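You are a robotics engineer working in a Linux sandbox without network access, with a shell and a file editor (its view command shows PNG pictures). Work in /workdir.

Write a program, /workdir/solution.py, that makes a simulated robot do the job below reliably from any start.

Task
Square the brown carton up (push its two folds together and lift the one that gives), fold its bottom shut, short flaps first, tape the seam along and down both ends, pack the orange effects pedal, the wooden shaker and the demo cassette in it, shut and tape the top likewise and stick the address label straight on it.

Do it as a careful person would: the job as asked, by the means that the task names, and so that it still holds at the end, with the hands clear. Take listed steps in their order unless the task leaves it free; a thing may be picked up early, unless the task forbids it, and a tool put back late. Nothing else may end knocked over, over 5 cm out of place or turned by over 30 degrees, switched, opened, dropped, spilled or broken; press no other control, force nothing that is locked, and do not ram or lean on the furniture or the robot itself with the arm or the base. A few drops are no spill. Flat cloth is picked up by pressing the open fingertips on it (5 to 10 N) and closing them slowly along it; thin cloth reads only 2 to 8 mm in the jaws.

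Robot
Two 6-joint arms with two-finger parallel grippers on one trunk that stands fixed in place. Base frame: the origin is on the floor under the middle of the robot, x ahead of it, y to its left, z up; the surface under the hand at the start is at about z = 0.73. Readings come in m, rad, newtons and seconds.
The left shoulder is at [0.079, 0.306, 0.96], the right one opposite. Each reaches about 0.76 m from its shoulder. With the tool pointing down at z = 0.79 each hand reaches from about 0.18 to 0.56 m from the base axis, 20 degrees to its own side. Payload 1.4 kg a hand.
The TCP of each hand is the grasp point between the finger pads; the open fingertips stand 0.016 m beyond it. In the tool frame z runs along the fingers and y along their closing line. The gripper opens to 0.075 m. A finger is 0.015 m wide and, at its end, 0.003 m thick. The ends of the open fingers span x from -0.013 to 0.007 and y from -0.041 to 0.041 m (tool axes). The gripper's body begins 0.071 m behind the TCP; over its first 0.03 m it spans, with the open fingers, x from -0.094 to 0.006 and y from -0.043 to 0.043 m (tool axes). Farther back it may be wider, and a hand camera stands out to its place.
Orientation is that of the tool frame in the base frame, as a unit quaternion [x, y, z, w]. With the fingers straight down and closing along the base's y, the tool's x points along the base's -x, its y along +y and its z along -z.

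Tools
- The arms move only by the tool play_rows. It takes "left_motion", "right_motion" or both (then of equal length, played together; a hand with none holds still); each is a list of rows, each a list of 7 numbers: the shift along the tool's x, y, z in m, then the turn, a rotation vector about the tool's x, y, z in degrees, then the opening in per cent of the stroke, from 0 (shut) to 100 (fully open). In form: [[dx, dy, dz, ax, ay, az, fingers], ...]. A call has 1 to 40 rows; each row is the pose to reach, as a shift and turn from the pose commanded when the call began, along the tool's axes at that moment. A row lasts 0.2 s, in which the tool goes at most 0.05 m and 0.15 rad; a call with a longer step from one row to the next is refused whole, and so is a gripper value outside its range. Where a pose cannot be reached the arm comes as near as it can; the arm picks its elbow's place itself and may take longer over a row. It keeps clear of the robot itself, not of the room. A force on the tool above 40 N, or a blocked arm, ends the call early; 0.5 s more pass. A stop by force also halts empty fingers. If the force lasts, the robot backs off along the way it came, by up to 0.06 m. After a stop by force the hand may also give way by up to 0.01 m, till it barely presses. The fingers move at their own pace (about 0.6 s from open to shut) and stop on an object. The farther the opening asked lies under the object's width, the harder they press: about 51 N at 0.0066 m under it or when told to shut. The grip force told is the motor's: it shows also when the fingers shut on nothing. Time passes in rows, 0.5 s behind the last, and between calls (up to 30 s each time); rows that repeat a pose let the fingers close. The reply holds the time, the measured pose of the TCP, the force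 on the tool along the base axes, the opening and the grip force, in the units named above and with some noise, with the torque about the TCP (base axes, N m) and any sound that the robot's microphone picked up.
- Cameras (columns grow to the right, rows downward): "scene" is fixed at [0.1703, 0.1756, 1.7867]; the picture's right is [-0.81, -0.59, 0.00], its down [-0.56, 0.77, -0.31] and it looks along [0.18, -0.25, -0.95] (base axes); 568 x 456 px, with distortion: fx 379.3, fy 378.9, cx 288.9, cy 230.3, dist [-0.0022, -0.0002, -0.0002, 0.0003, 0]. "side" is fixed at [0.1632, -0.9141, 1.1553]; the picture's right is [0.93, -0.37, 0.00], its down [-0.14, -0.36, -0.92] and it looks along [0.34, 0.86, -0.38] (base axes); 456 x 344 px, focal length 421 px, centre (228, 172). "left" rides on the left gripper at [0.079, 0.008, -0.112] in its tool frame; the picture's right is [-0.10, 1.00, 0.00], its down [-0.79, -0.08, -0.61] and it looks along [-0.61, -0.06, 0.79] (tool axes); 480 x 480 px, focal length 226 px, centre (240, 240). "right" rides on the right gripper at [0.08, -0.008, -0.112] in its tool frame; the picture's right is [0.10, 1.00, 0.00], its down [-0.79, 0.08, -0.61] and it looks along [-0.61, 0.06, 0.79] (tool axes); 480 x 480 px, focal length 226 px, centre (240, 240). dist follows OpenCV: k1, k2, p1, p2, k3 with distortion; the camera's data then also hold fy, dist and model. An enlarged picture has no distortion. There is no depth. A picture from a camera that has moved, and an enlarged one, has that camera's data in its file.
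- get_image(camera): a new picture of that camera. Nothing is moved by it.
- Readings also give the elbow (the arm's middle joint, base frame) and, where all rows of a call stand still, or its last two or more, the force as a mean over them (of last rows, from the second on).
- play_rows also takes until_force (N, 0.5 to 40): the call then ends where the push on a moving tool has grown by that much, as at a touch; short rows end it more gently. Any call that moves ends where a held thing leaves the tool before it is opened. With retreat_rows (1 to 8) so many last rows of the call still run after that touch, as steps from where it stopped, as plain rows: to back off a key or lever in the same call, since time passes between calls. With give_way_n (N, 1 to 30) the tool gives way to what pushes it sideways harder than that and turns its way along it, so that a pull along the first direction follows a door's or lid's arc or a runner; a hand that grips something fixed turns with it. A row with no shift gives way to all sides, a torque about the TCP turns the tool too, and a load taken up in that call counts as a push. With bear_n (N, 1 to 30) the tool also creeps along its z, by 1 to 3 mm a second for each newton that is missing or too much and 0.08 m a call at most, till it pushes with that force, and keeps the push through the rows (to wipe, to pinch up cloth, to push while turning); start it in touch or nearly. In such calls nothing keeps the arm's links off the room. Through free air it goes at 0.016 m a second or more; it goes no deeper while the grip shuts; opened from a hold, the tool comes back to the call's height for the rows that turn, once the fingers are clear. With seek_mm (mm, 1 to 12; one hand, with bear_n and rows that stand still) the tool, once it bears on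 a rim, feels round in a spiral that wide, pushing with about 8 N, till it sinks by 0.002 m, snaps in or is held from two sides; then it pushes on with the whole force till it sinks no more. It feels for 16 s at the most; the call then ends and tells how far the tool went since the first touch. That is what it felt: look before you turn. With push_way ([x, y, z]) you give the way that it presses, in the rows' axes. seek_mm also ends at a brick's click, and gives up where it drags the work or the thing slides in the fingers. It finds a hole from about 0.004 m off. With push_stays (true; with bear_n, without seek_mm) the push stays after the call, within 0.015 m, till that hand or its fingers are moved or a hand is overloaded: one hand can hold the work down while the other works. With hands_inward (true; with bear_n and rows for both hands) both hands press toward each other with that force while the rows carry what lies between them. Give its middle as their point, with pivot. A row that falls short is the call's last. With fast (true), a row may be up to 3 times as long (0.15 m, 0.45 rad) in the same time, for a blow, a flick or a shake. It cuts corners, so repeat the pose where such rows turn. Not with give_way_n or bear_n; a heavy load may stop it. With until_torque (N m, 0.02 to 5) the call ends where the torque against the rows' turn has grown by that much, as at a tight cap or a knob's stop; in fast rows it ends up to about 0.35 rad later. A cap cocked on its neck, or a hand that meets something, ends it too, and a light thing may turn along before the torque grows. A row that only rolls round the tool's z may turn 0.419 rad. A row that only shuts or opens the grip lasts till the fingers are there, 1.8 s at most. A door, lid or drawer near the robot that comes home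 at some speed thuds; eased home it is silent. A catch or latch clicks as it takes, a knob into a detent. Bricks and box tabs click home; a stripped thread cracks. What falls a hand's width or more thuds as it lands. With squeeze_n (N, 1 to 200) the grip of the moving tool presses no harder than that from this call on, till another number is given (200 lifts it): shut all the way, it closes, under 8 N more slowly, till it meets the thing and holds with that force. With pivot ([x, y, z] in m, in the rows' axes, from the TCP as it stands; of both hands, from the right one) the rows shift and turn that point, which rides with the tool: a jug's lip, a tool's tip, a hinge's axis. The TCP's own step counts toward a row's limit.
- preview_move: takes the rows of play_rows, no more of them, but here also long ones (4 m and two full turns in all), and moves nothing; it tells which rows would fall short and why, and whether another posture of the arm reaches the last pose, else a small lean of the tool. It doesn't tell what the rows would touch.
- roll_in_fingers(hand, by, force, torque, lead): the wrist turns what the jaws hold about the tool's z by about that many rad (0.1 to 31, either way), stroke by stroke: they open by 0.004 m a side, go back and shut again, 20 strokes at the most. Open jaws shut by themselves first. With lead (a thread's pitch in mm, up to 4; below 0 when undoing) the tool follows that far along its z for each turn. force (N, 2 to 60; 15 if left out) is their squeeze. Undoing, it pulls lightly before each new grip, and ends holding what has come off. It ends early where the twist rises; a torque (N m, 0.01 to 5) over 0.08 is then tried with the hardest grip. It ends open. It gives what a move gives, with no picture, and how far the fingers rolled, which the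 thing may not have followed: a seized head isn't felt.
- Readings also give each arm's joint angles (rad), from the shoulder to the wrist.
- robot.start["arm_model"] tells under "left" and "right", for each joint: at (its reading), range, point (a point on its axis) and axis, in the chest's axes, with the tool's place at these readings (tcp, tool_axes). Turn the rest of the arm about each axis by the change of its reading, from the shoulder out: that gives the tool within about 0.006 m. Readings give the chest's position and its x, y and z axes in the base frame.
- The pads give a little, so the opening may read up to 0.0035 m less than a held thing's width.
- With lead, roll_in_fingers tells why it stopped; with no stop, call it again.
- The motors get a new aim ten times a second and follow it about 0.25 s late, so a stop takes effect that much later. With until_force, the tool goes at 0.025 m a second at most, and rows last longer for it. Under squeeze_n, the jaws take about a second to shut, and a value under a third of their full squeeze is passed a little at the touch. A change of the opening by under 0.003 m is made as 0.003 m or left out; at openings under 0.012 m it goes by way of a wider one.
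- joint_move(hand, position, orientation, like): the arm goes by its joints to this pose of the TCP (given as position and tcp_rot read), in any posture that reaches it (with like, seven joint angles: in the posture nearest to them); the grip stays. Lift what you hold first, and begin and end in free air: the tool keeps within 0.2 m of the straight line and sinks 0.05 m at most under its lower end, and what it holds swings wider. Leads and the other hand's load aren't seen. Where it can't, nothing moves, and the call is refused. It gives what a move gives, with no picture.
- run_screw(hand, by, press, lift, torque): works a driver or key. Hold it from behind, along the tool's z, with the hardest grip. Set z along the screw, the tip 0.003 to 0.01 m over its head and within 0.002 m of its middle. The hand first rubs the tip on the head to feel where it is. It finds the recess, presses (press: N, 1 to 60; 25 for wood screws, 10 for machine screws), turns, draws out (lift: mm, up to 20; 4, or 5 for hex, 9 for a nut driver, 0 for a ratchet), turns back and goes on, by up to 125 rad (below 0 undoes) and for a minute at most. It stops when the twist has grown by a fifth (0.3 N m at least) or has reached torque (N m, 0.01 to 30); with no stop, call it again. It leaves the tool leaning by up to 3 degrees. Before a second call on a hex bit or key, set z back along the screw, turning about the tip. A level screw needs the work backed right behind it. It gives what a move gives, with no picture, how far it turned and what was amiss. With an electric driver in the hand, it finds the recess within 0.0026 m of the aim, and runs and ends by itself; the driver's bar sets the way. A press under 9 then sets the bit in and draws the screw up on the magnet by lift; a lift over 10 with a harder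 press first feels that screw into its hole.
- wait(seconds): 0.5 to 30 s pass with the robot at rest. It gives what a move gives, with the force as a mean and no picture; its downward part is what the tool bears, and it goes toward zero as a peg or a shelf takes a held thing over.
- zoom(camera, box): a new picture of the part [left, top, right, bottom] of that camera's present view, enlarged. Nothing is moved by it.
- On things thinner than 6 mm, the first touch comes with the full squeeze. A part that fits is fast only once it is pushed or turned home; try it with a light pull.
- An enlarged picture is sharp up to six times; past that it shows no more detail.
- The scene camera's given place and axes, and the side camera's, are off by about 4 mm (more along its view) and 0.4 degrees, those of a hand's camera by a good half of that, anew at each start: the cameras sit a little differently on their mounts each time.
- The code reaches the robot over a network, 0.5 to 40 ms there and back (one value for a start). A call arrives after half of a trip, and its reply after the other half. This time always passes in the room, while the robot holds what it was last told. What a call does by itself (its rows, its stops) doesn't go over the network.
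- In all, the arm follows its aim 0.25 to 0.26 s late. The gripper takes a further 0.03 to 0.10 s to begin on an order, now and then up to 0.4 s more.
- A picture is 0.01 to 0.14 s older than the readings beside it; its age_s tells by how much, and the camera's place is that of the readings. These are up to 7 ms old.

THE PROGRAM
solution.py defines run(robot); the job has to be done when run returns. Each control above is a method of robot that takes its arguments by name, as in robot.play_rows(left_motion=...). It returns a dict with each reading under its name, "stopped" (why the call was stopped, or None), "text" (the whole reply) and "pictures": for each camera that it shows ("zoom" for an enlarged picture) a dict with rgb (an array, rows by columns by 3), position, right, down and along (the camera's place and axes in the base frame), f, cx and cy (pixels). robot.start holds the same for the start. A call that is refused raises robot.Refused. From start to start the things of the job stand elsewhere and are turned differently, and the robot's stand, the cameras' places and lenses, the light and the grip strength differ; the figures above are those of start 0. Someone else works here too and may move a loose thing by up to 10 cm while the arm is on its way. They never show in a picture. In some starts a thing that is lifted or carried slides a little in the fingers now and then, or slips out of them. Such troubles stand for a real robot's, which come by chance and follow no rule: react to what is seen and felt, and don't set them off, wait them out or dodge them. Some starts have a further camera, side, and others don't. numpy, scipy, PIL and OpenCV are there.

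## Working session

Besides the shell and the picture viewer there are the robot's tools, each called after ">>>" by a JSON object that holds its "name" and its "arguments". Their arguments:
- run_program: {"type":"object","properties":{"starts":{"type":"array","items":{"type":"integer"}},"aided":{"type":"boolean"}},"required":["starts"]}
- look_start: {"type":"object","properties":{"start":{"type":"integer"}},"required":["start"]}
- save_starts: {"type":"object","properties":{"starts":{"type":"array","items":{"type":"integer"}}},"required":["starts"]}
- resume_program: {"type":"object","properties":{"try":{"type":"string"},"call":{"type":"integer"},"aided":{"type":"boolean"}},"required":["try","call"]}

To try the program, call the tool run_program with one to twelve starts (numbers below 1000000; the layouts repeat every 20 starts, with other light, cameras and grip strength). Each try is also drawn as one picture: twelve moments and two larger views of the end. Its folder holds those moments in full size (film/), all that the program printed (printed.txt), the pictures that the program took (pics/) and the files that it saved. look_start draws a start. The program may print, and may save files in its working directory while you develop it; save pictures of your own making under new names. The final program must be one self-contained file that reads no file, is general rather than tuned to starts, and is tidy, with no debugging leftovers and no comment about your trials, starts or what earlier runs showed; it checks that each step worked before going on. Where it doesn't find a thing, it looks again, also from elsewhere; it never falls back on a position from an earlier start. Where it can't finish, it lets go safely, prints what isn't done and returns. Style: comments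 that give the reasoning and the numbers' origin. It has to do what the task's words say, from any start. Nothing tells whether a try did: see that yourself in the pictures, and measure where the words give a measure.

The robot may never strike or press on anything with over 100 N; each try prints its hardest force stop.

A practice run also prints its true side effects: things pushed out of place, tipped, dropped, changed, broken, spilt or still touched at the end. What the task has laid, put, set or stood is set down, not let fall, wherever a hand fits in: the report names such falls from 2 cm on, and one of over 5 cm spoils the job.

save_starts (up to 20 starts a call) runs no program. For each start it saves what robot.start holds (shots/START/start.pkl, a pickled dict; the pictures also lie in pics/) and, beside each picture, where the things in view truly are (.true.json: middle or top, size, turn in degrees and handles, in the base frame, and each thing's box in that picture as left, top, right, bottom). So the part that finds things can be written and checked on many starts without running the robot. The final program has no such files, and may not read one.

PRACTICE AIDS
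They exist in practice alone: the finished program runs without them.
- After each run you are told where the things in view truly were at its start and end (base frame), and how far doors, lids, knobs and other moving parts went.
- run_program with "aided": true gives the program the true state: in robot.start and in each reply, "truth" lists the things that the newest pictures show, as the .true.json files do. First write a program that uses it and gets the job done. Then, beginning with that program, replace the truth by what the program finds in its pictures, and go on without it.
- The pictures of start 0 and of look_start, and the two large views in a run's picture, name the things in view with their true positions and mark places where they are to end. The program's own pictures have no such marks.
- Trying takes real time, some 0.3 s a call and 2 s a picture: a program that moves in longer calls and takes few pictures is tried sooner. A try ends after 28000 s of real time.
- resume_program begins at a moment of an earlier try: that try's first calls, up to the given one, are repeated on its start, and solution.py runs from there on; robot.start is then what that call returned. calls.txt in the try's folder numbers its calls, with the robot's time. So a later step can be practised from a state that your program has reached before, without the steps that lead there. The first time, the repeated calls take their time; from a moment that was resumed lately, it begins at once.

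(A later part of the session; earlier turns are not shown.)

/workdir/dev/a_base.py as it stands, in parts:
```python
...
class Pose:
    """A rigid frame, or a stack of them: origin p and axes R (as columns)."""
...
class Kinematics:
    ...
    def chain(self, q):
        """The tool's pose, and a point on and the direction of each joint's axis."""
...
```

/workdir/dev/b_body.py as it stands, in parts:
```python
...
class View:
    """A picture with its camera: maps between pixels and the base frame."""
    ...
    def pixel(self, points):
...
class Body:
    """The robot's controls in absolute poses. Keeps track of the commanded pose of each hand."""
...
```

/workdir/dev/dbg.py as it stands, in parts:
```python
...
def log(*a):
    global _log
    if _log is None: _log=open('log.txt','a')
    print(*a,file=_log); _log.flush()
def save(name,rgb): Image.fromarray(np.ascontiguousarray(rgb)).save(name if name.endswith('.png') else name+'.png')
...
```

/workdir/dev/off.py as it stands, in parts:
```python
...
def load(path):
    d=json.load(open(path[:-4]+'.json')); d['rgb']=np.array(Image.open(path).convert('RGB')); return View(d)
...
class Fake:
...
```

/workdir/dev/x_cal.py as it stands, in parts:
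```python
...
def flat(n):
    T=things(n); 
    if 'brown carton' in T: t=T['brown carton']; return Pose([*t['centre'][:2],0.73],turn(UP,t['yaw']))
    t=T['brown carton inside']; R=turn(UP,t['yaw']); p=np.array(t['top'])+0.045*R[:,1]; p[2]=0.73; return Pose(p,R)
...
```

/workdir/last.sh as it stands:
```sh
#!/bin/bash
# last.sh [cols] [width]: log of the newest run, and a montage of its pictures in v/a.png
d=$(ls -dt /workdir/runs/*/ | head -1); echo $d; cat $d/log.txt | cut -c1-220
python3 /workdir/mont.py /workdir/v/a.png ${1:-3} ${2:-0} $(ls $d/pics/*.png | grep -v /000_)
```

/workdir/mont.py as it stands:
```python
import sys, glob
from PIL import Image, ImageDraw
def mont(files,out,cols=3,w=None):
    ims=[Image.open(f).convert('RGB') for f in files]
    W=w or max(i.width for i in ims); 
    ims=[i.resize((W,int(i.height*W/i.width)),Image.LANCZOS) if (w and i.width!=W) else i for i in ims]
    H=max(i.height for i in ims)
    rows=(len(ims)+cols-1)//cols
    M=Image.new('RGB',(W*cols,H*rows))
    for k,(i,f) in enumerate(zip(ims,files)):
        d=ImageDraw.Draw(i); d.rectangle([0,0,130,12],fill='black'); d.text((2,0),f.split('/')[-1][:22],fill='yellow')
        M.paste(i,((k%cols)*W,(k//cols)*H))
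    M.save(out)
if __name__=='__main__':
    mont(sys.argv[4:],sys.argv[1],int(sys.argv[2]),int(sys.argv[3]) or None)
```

>>> {"name": "run_program", "arguments": {"starts": [0,18], "aided": true}}

```text
start 0: the program ran to its end; ended at 108 s after 78 calls; force stops 0; side effects: none; picture: runs/056_start0/film.png
truly, at the start (base frame, m): orange effects pedal middle [0.396, -0.019, 0.749], turned 48.0 degrees; brown carton inside top [0.394, -0.234, 0.808], turned -69.0 degrees; wooden shaker middle [0.445, 0.092, 0.748], turned -69.0 degrees; demo cassette middle [0.648, -0.266, 0.765], turned -70.0 degrees; address label middle [0.6, 0.052, 0.805], turned -88.0 degrees; woofer middle [0.365, 0.365, 0.759], turned -90.0 degrees; brass thumb nut middle [0.345, 0.463, 0.737], turned -90.0 degrees; brown carton left bottom flap middle [0.346, -0.22, 0.738], turned to 0.0 degrees (shut 90.0, open 0.0); brown carton front bottom flap middle [0.353, -0.25, 0.732], turned to 0.0 degrees (shut 90.0, open 0.0); brass thumb nut middle [0.4, 0.463, 0.737], turned -90.0 degrees; brown carton back bottom flap middle [0.405, -0.39, 0.741], turned to 0.0 degrees (shut 90.0, open 0.0); woofer ring middle [0.365, 0.245, 0.735], turned -90.0 degrees; brown carton left wall middle [0.425, -0.19, 0.738], turned to 2.0 degrees (shut 90.0, open 0.0); brown carton right bottom flap middle [0.42, -0.417, 0.734], turned to -0.0 degrees (shut 90.0, open 0.0); brown carton back wall middle [0.489, -0.359, 0.741], turned to 178.0 degrees (shut 90.0, open 0.0); plywood frame middle [0.54, 0.385, 0.742], turned 0.0 degrees
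truly, at the end (base frame, m): brown carton middle [0.436, -0.219, 0.732], turned -69.0 degrees; orange effects pedal middle [0.396, -0.019, 0.749], turned 48.0 degrees; brown carton inside top [0.394, -0.234, 0.808], turned -69.0 degrees; wooden shaker middle [0.445, 0.092, 0.748], turned -69.0 degrees; demo cassette middle [0.648, -0.266, 0.765], turned -70.0 degrees; address label middle [0.6, 0.052, 0.805], turned -88.0 degrees; brass thumb nut middle [0.345, 0.463, 0.737], turned -90.0 degrees; oak parts strip middle [0.375, 0.635, 0.736], turned -90.0 degrees; brass thumb nut middle [0.4, 0.463, 0.737], turned -90.0 degrees; woofer middle [0.365, 0.365, 0.759], turned -90.0 degrees; brown carton right bottom flap middle [0.42, -0.417, 0.734], turned to -0.0 degrees (shut 90.0, open 0.0); brown carton back bottom flap middle [0.405, -0.39, 0.741], turned to 0.0 degrees (shut 90.0, open 0.0); speaker back panel middle [0.52, 0.565, 0.788], turned -90.0 degrees; red tape gun middle [0.512, -0.526, 0.759], turned 8.0 degrees; woofer ring middle [0.365, 0.245, 0.735], turned -90.0 degrees; brown carton right wall middle [0.499, -0.387, 0.734], turned to 2.0 degrees (shut 90.0, open 0.0)
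truly, parts that move: brown carton left bottom flap turns from 90 (shut) to 0 (open) degrees: 0 at the start, 0 to 0 on the way, 0 at the end; brown carton front bottom flap turns from 90 (shut) to 0 (open) degrees: 0 at the start, 0 to 0 on the way, 0 at the end; brown carton back bottom flap turns from 90 (shut) to 0 (open) degrees: 0 at the start, 0 to 0 on the way, 0 at the end; brown carton left wall turns from 90 (shut) to 0 (open) degrees: 2 at the start, 2 to 2 on the way, 2 at the end; brown carton right bottom flap turns from 90 (shut) to 0 (open) degrees: -0 at the start, -0 to -0 on the way, -0 at the end; brown carton back wall turns from 90 (shut) to 0 (open) degrees: 178 at the start, 178 to 178 on the way, 178 at the end; brown carton right wall turns from 90 (shut) to 0 (open) degrees: 2 at the start, 2 to 2 on the way, 2 at the end; brown carton left top flap turns from 90 (shut) to 0 (open) degrees: 0 at the start, 0 to 0 on the way, 0 at the end

start 18: the program ran to its end; ended at 102 s after 78 calls; force stops 0; side effects: none; picture: runs/056_start18/film.png
truly, at the start (base frame, m): brown carton middle [0.451, -0.067, 0.732], turned -86.0 degrees; orange effects pedal middle [0.393, 0.119, 0.749], turned -84.0 degrees; brown carton inside top [0.407, -0.07, 0.808], turned -86.0 degrees; wooden shaker middle [0.456, 0.195, 0.748], turned 97.0 degrees; demo cassette middle [0.617, 0.0, 0.765], turned -92.0 degrees; address label middle [0.57, 0.192, 0.805], turned -88.0 degrees; woofer middle [0.365, 0.515, 0.759], turned -90.0 degrees; brown carton back bottom flap middle [0.373, -0.223, 0.741], turned to 0.0 degrees (shut 90.0, open 0.0); brown carton front bottom flap middle [0.363, -0.073, 0.732], turned to 0.0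 degrees (shut 90.0, open 0.0); brown carton left bottom flap middle [0.365, -0.043, 0.738], turned to 0.0 degrees (shut 90.0, open 0.0); woofer ring middle [0.365, 0.395, 0.735], turned -90.0 degrees; brass thumb nut middle [0.345, 0.613, 0.737], turned -90.0 degrees; brown carton back wall middle [0.462, -0.216, 0.741], turned to 178.0 degrees (shut 90.0, open 0.0); brown carton left wall middle [0.449, -0.037, 0.738], turned to 2.0 degrees (shut 90.0, open 0.0); brass thumb nut middle [0.4, 0.613, 0.737], turned -90.0 degrees; brown carton back top flap middle [0.55, -0.21, 0.741], turned to 0.0 degrees (shut 90.0, open 0.0)
truly, at the end (base frame, m): brown carton middle [0.451, -0.067, 0.732], turned -86.0 degrees; orange effects pedal middle [0.393, 0.119, 0.749], turned -84.0 degrees; brown carton inside top [0.407, -0.07, 0.808], turned -86.0 degrees; wooden shaker middle [0.456, 0.195, 0.748], turned 97.0 degrees; demo cassette middle [0.617, 0.0, 0.765], turned -92.0 degrees; address label middle [0.57, 0.192, 0.805], turned -88.0 degrees; woofer ring middle [0.365, 0.395, 0.735], turned -90.0 degrees; plywood frame middle [0.54, 0.535, 0.742], turned 0.0 degrees; red tape gun middle [0.489, -0.389, 0.759], turned 4.0 degrees
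truly, parts that move: brown carton back bottom flap turns from 90 (shut) to 0 (open) degrees: 0 at the start, 0 to 0 on the way, 0 at the end; brown carton front bottom flap turns from 90 (shut) to 0 (open) degrees: 0 at the start, 0 to 0 on the way, 0 at the end; brown carton left bottom flap turns from 90 (shut) to 0 (open) degrees: 0 at the start, 0 to 0 on the way, 0 at the end; brown carton back wall turns from 90 (shut) to 0 (open) degrees: 178 at the start, 178 to 178 on the way, 178 at the end; brown carton left wall turns from 90 (shut) to 0 (open) degrees: 2 at the start, 2 to 2 on the way, 2 at the end; brown carton back top flap turns from 90 (shut) to 0 (open) degrees: 0 at the start, 0 to 0 on the way, 0 at the end; brown carton left top flap turns from 90 (shut) to 0 (open) degrees: 0 at the start, 0 to 0 on the way, 0 at the end; brown carton front top flap turns from 90 (shut) to 0 (open) degrees: 0 at the start, 0 to 0 on the way, 0 at the end
```

```bash
cd /workdir; ls -dt runs/*/ | head -2; ./last.sh 7 220
```

```text
runs/056_start0/
runs/056_start18/
/workdir/runs/056_start0/cat: /workdir/runs/056_start0//log.txt: No such file or directory
```

View /workdir/v/a.png

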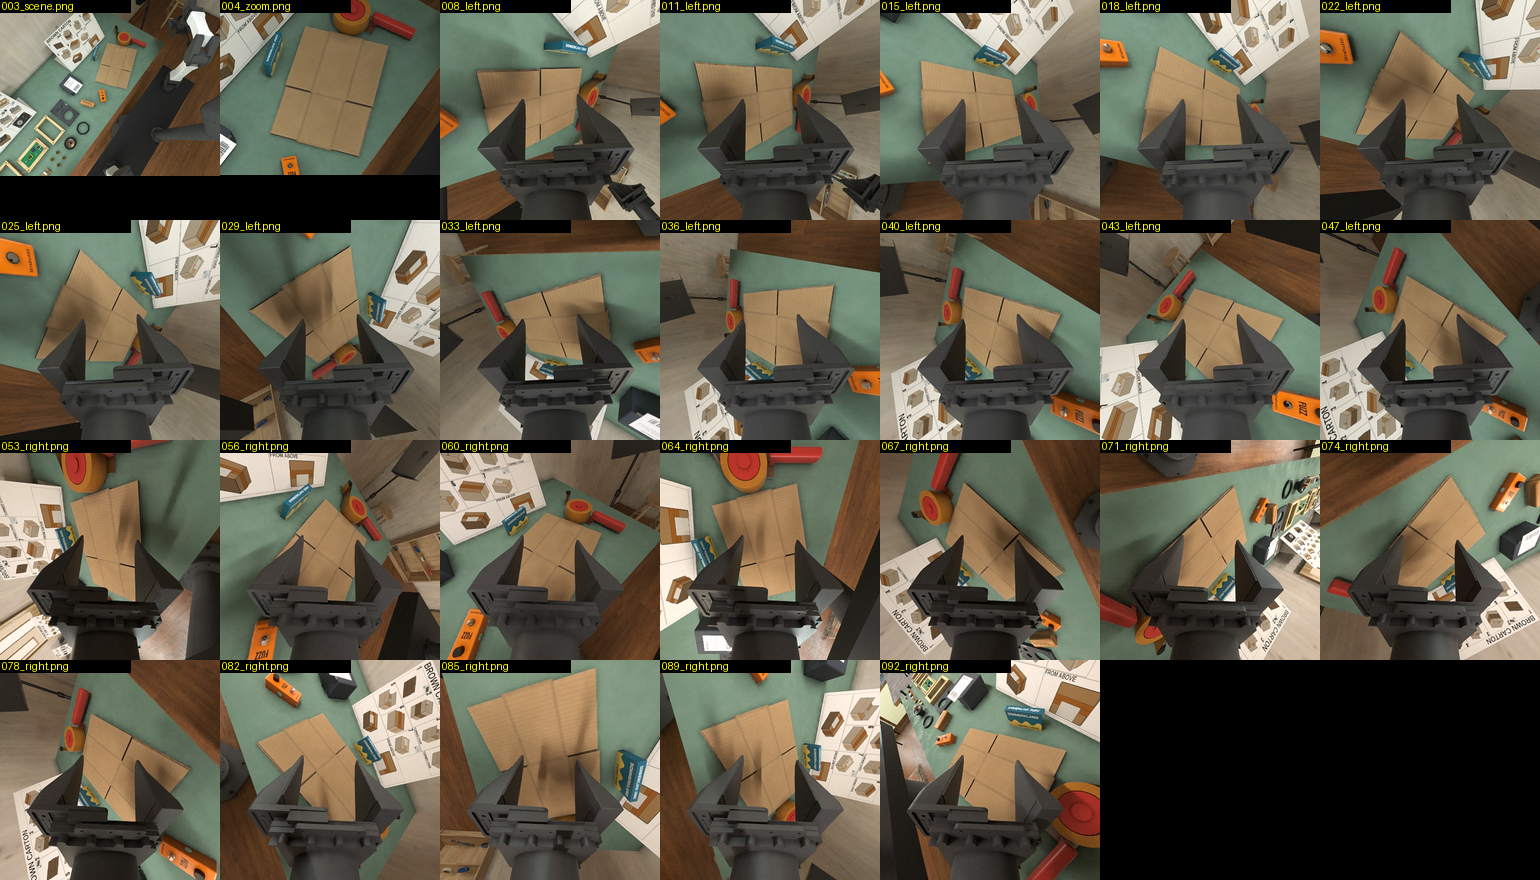

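```bash
cd /workdir/dev; cat > y_cal.py <<'E'
from off import *
from x_cal import flat
import itertools
CUBE=np.array(list(itertools.product((-1,1),repeat=3)),float)
LINKS=[(i,j) for i in range(8) for j in range(i) if np.abs(CUBE[i]-CUBE[j]).sum()==2]
def box(u0,u1,v,z0,z1): return (CUBE+1)/2*vec(u1-u0,2*v,z1-z0)+vec(u0,-v,z0)
FLAT=np.array([box(-.105,.105,.0505,0,.0033),box(-.103,.103,.1265,0,.0033),box(.105,.255,.047,0.001,.0065),box(.109,.251,.1225,.001,.0065),box(-.105,.045,.047,.0045,.009),box(-.101,.041,.1225,.0045,.009),box(.045,.255,.0505,.009,.0123),box(.047,.253,.1265,.009,.0123)])
def outline(v,boxes):
    H,W=v.rgb.shape[:2]; m=np.zeros((H*2,W*2),np.uint8)
    for B in boxes: cv2.fillConvexPoly(m,cv2.convexHull(np.round(v.pixel(B)*2*16).astype(np.int32)),1,shift=4)
    P=np.vstack([np.linspace(B[i],B[j],int(np.linalg.norm(B[i]-B[j])/0.006)+2)[1:-1] for B in boxes for i,j in LINKS])
    u=np.round(v.pixel(P)*2).astype(int); ok=(u>4).all(1)&(u<[2*W-5,2*H-5]).all(1); P,u=P[ok],u[ok]
    return P[cv2.erode(m,np.ones((3,3),np.uint8))[u[:,1],u[:,0]]==0]
def maps(v):
    L=np.log(cv2.GaussianBlur(v.rgb.astype(np.float32),(0,0),0.7)+4); a=L[...,0]-L[...,1]; bb=L[...,2]-L[...,1]
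    green=(a<-0.02)&(bb<-0.08); card=(a>=-0.02)&(a<0.42)&(bb<-0.25)&(bb>-0.7)
    card=ndimage.binary_opening(card,iterations=1)|(card&ndimage.binary_dilation(ndimage.binary_opening(card,iterations=2),iterations=2)); green=ndimage.binary_opening(green,iterations=1)
    D=ndimage.distance_transform_edt(~card)-ndimage.distance_transform_edt(~green)
    D=np.where(np.abs(D)<3,cv2.GaussianBlur(D,(0,0),0.8),D); D-=np.clip(D,-.5,.5)*0
    return D,ndimage.binary_erosion(ndimage.binary_closing(card|green,iterations=2),iterations=3)
def samp(A,u): return ndimage.map_coordinates(A.astype(float),[u[:,1],u[:,0]],order=1,mode='nearest')
def errpose(x): return Pose(x[3:],Rotation.from_rotvec(x[:3]).as_matrix())
def fitview(v,T,boxes):
    D,known=maps(v); cam=T.inv()*v.pose; x=np.zeros(6)
    for sc in (15,8,4,2,1,1):
        v.pose=T*errpose(x)*cam; P=outline(v,boxes); P=P[samp(known,v.pixel(P))>0.9]
        def res(x): v.pose=T*errpose(x)*cam; return np.r_[samp(D,v.pixel(P)),x[:3]/0.06*sc,x[3:]/0.008*sc]
        x=optimize.least_squares(res,x,loss='cauchy',f_scale=sc,x_scale=[.01]*3+[.002]*3,diff_step=None).x
    r=res(x)[:-6]; return x,P[np.abs(r)<2],D,cam,np.mean(np.abs(r)<1.5)
if __name__=='__main__':
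  ims=[]
  for n in (0,18):
    b=Body(Fake(n)); C=flat(n); boxes=np.array([C(B) for B in FLAT]); data=pickle.load(open(f'/workdir/runs/056_start{n}/cal.pkl','rb'))
    for hand in HANDS:
        F=[]
        for h,q,T,cmd,pic in data:
            if h!=hand: continue
            v=View(pic); x,P,D,cam,inl=fitview(v,T,boxes); F.append((v,q,T,P,D,cam,x))
            if n==18: print(n,h,np.round(q,1),'rot',np.round(x[:3]/DEG,1),'t',np.round(x[3:]*1000),len(P),round(inl,2))
            im=v.rgb.copy()
            for u in v.pixel(P): cv2.circle(im,tuple(np.round(u).astype(int).tolist()),1,(255,0,255),-1)
            ims.append(im)
        arm=b.arm[hand]
        def model(p,q,T,kind):
            E=T.inv()*arm.chain(q)[0]
            if kind=='tool': return T*errpose(p[:6])
            return arm.chain(q+p[6:12])[0]*E.inv()*errpose(p[:6]*(kind=='both'))
        print(n,hand,'free rms',np.sqrt(np.mean(np.concatenate([samp(D,v.pixel(P)) for v,q,T,P,D,cam,x in F])**2)).round(2))
        for kind in ('tool','joints','both'):
            def res(p):
                r=[]
                for v,q,T,P,D,cam,x in F: v.pose=model(p,q,T,kind)*cam; r.append(samp(D,v.pixel(P)))
                return np.concatenate(r+[p/np.r_[[.06]*3,[.008]*3,[.03]*6]])
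            p=optimize.least_squares(res,np.zeros(12),loss='soft_l1',x_scale=0.01).x
            print('  ',kind,'rms',np.sqrt(np.mean(res(p)**2)).round(2),np.round(p[:3]/DEG,1),np.round(p[3:6]*1000),np.round(p[6:]/DEG,1))
  Image.fromarray(np.vstack([np.hstack([cv2.resize(i[:330],(300,206),interpolation=cv2.INTER_AREA) for i in ims[k:k+5]]) for k in (0,12,36)])).save('/workdir/v/a.png')
E
time python3 y_cal.py
```

```text
0 left free rms 0.6
   tool rms 6.36 [-0.1 -3.6 -6.1] [ 6. -5.  7.] [0. 0. 0. 0. 0. 0.]
   joints rms 2.5 [0. 0. 0.] [0. 0. 0.] [-0.2 -1.5  3.7 -4.9 -1.7  4. ]
   both rms 2.05 [ 0.1 -0.5 -2.1] [ 2. -4. -1.] [ 0.1 -1.3  3.1 -4.4 -1.   2.2]
0 right free rms 0.59
   tool rms 4.04 [ 0.6  1.  -1.1] [-5. -2.  5.] [0. 0. 0. 0. 0. 0.]
   joints rms 2.58 [0. 0. 0.] [0. 0. 0.] [ 1.   1.1 -1.6  1.4  1.8 -0.9]
   both rms 1.69 [ 0.   0.9 -1.2] [-4.  0.  6.] [ 1.1 -1.1  0.6  0.1  1.7  0.6]
18 left [ 1.1  0.4  2.2 -0.3  2.3 -1.8] rot [-2.1  0.8 -4.2] t [  0.   5. -18.] 208 0.85
18 left [ 1.3  1.   1.   0.8  2.6 -1.8] rot [-0.7 -0.8 -4.7] t [  2.   4. -12.] 164 0.96
18 left [ 0.6  0.9  0.9  1.   1.4 -1.7] rot [-3.7  1.6 -0.6] t [ -9.   0. -13.] 233 0.87
18 left [ 1.1  0.6  1.7  0.4  2.3 -1.4] rot [-1.9 -0.8 -4.3] t [ -3.  -0. -14.] 214 0.89
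18 left [ 0.7  0.5  1.7  0.4  1.7 -1.4] rot [-2.9 -1.1 -2.4] t [ -4.  -0. -12.] 132 0.89
18 left [ 1.   0.8  1.   1.1  2.  -1.2] rot [-0.8 -2.1 -3.3] t [-3.  4. -8.] 170 0.84
18 left [ 0.6  0.9  1.   1.2  1.2 -0.2] rot [-0.6 -3.2 -1. ] t [ 2. -9. -2.] 176 0.84
18 left [ 1.   0.6  1.5  0.9  1.8 -0.1] rot [-0.8 -4.1 -3.2] t [  1. -14.  -4.] 134 0.8
18 left [0.5 0.6 1.8 0.5 0.7 0.9] rot [ 2.5 -1.9  0.7] t [11.  0. -2.] 153 0.96
18 left [0.6 1.1 0.8 1.1 0.9 1.4] rot [ 3.  -0.3 -0.1] t [ 9.  2. -2.] 130 0.99
18 left [1.1 0.8 1.3 0.8 1.8 1.6] rot [ 3.9  0.2 -2.8] t [ 15.  -5. -11.] 131 0.92
18 left [ 0.7  0.4  2.2 -0.2  1.1  1.7] rot [ 3.7  0.1 -0.4] t [16. -2. -8.] 126 0.92
18 left free rms 0.67
   tool rms 6.7 [ 0.9 -1.2 -2.8] [-0.  8. -6.] [0. 0. 0. 0. 0. 0.]
   joints rms 3.04 [0. 0. 0.] [0. 0. 0.] [ 0.4 -2.   2.2 -2.6 -0.9  2.6]
   both rms 1.83 [ 0.8 -0.4 17.7] [ 4. 16. -9.] [ 0.9 -0.   0.4 -2.5 -0.1 20.8]
18 right [ 0.6  0.5  1.9  0.5  2.  -1.8] rot [-0.4 -1.8  2.5] t [-0. 14. 10.] 112 0.86
18 right [ 0.   0.2  2.   0.6  1.4 -1.8] rot [-0.7 -2.9  3. ] t [2. 7. 6.] 126 0.91
18 right [ 0.9  0.   2.6 -0.1  2.5 -1.7] rot [-0.9 -2.6  0.8] t [-0. 11. 14.] 152 0.97
18 right [ 0.9  0.8  1.2  1.3  2.4 -1.4] rot [-1.8 -2.4  1.8] t [-3. 11. 17.] 122 0.98
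18 right [ 0.3  0.6  1.2  1.3  1.7 -1.3] rot [-2.  -2.5  2.5] t [2. 6. 9.] 157 0.76
18 right [ 0.4 -0.2  2.7  0.   1.9 -1.3] rot [-2.4 -2.2  1.7] t [5. 7. 8.] 142 0.93
18 right [0.9 0.4 2.  1.  2.2 0.2] rot [-2.2  2.2  2.1] t [ 6.  3. 10.] 113 0.89
18 right [ 0.2 -0.   2.3  0.6  1.3  0.2] rot [-2.2  1.7  2.8] t [ 2.  2. -1.] 141 0.94
18 right [0.4 0.7 1.4 1.1 1.4 0.9] rot [-1.   2.8  3.1] t [-5. -0. -1.] 191 1.0
18 right [-0.4  0.7  1.9  1.   0.4  0.9] rot [-2.9  4.   3.3] t [-8.  9. -7.] 130 1.0
18 right [ 0.7 -0.1  2.5  0.2  1.6  1.7] rot [1.4 1.  2.5] t [-4. -4.  6.] 133 0.96
18 right [-0.1 -0.1  2.8 -0.3  0.7  1.8] rot [1.4 3.6 4.5] t [-9.  8. -6.] 87 1.0
18 right free rms 0.57
   tool rms 6.4 [-3.3 -3.   2.1] [ 7. -1. 12.] [0. 0. 0. 0. 0. 0.]
   joints rms 2.34 [0. 0. 0.] [0. 0. 0.] [-1.9  0.7 -0.3  0.9 -2.8  1.1]
   both rms 1.7 [0.7 0.  0.4] [-4.  4.  9.] [-1.9 -1.9  2.  -0.1 -2.7  0.7]
real	0m15.448s
user	0m23.338s
sys	0m0.262s
```

```bash
cd /workdir; ls; ls dev; wc -l dev/*.py
```

```text
ck
dev
go.sh
last.sh
mont.py
old
pics
runs
shots
solution.py
start0
v
a_base.py
b_body.py
c_space.py
dbg.py
gunlib.py
off.py
stage.py
t1.py
t2.py
x_cal.py
x_e.py
x_f.py
x_fr.py
x_g.py
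x_grip.py
x_gunlook.py
x_h.py
x_i.py
x_j.py
x_k.py
x_l.py
x_m.py
x_n.py
x_o.py
x_p.py
x_q.py
x_r.py
x_s.py
x_sq.py
x_t2.py
x_tape.py
y_cal.py
y_err.py
y_reach.py
y_reach2.py
y_tape.py
y_w.py
  175 dev/a_base.py
  134 dev/b_body.py
  231 dev/c_space.py
   98 dev/dbg.py
   11 dev/gunlib.py
   26 dev/off.py
   25 dev/stage.py
   10 dev/t1.py
    8 dev/t2.py
   26 dev/x_cal.py
  124 dev/x_e.py
   64 dev/x_f.py
   18 dev/x_fr.py
   17 dev/x_g.py
   14 dev/x_grip.py
   18 dev/x_gunlook.py
   60 dev/x_h.py
   48 dev/x_i.py
   40 dev/x_j.py
   16 dev/x_k.py
   38 dev/x_l.py
   29 dev/x_m.py
   35 dev/x_n.py
   16 dev/x_o.py
   36 dev/x_p.py
   11 dev/x_q.py
   64 dev/x_r.py
   34 dev/x_s.py
   32 dev/x_sq.py
   28 dev/x_t2.py
   40 dev/x_tape.py
   56 dev/y_cal.py
   21 dev/y_err.py
   25 dev/y_reach.py
   19 dev/y_reach2.py
   18 dev/y_tape.py
   22 dev/y_w.py
 1687 total
```

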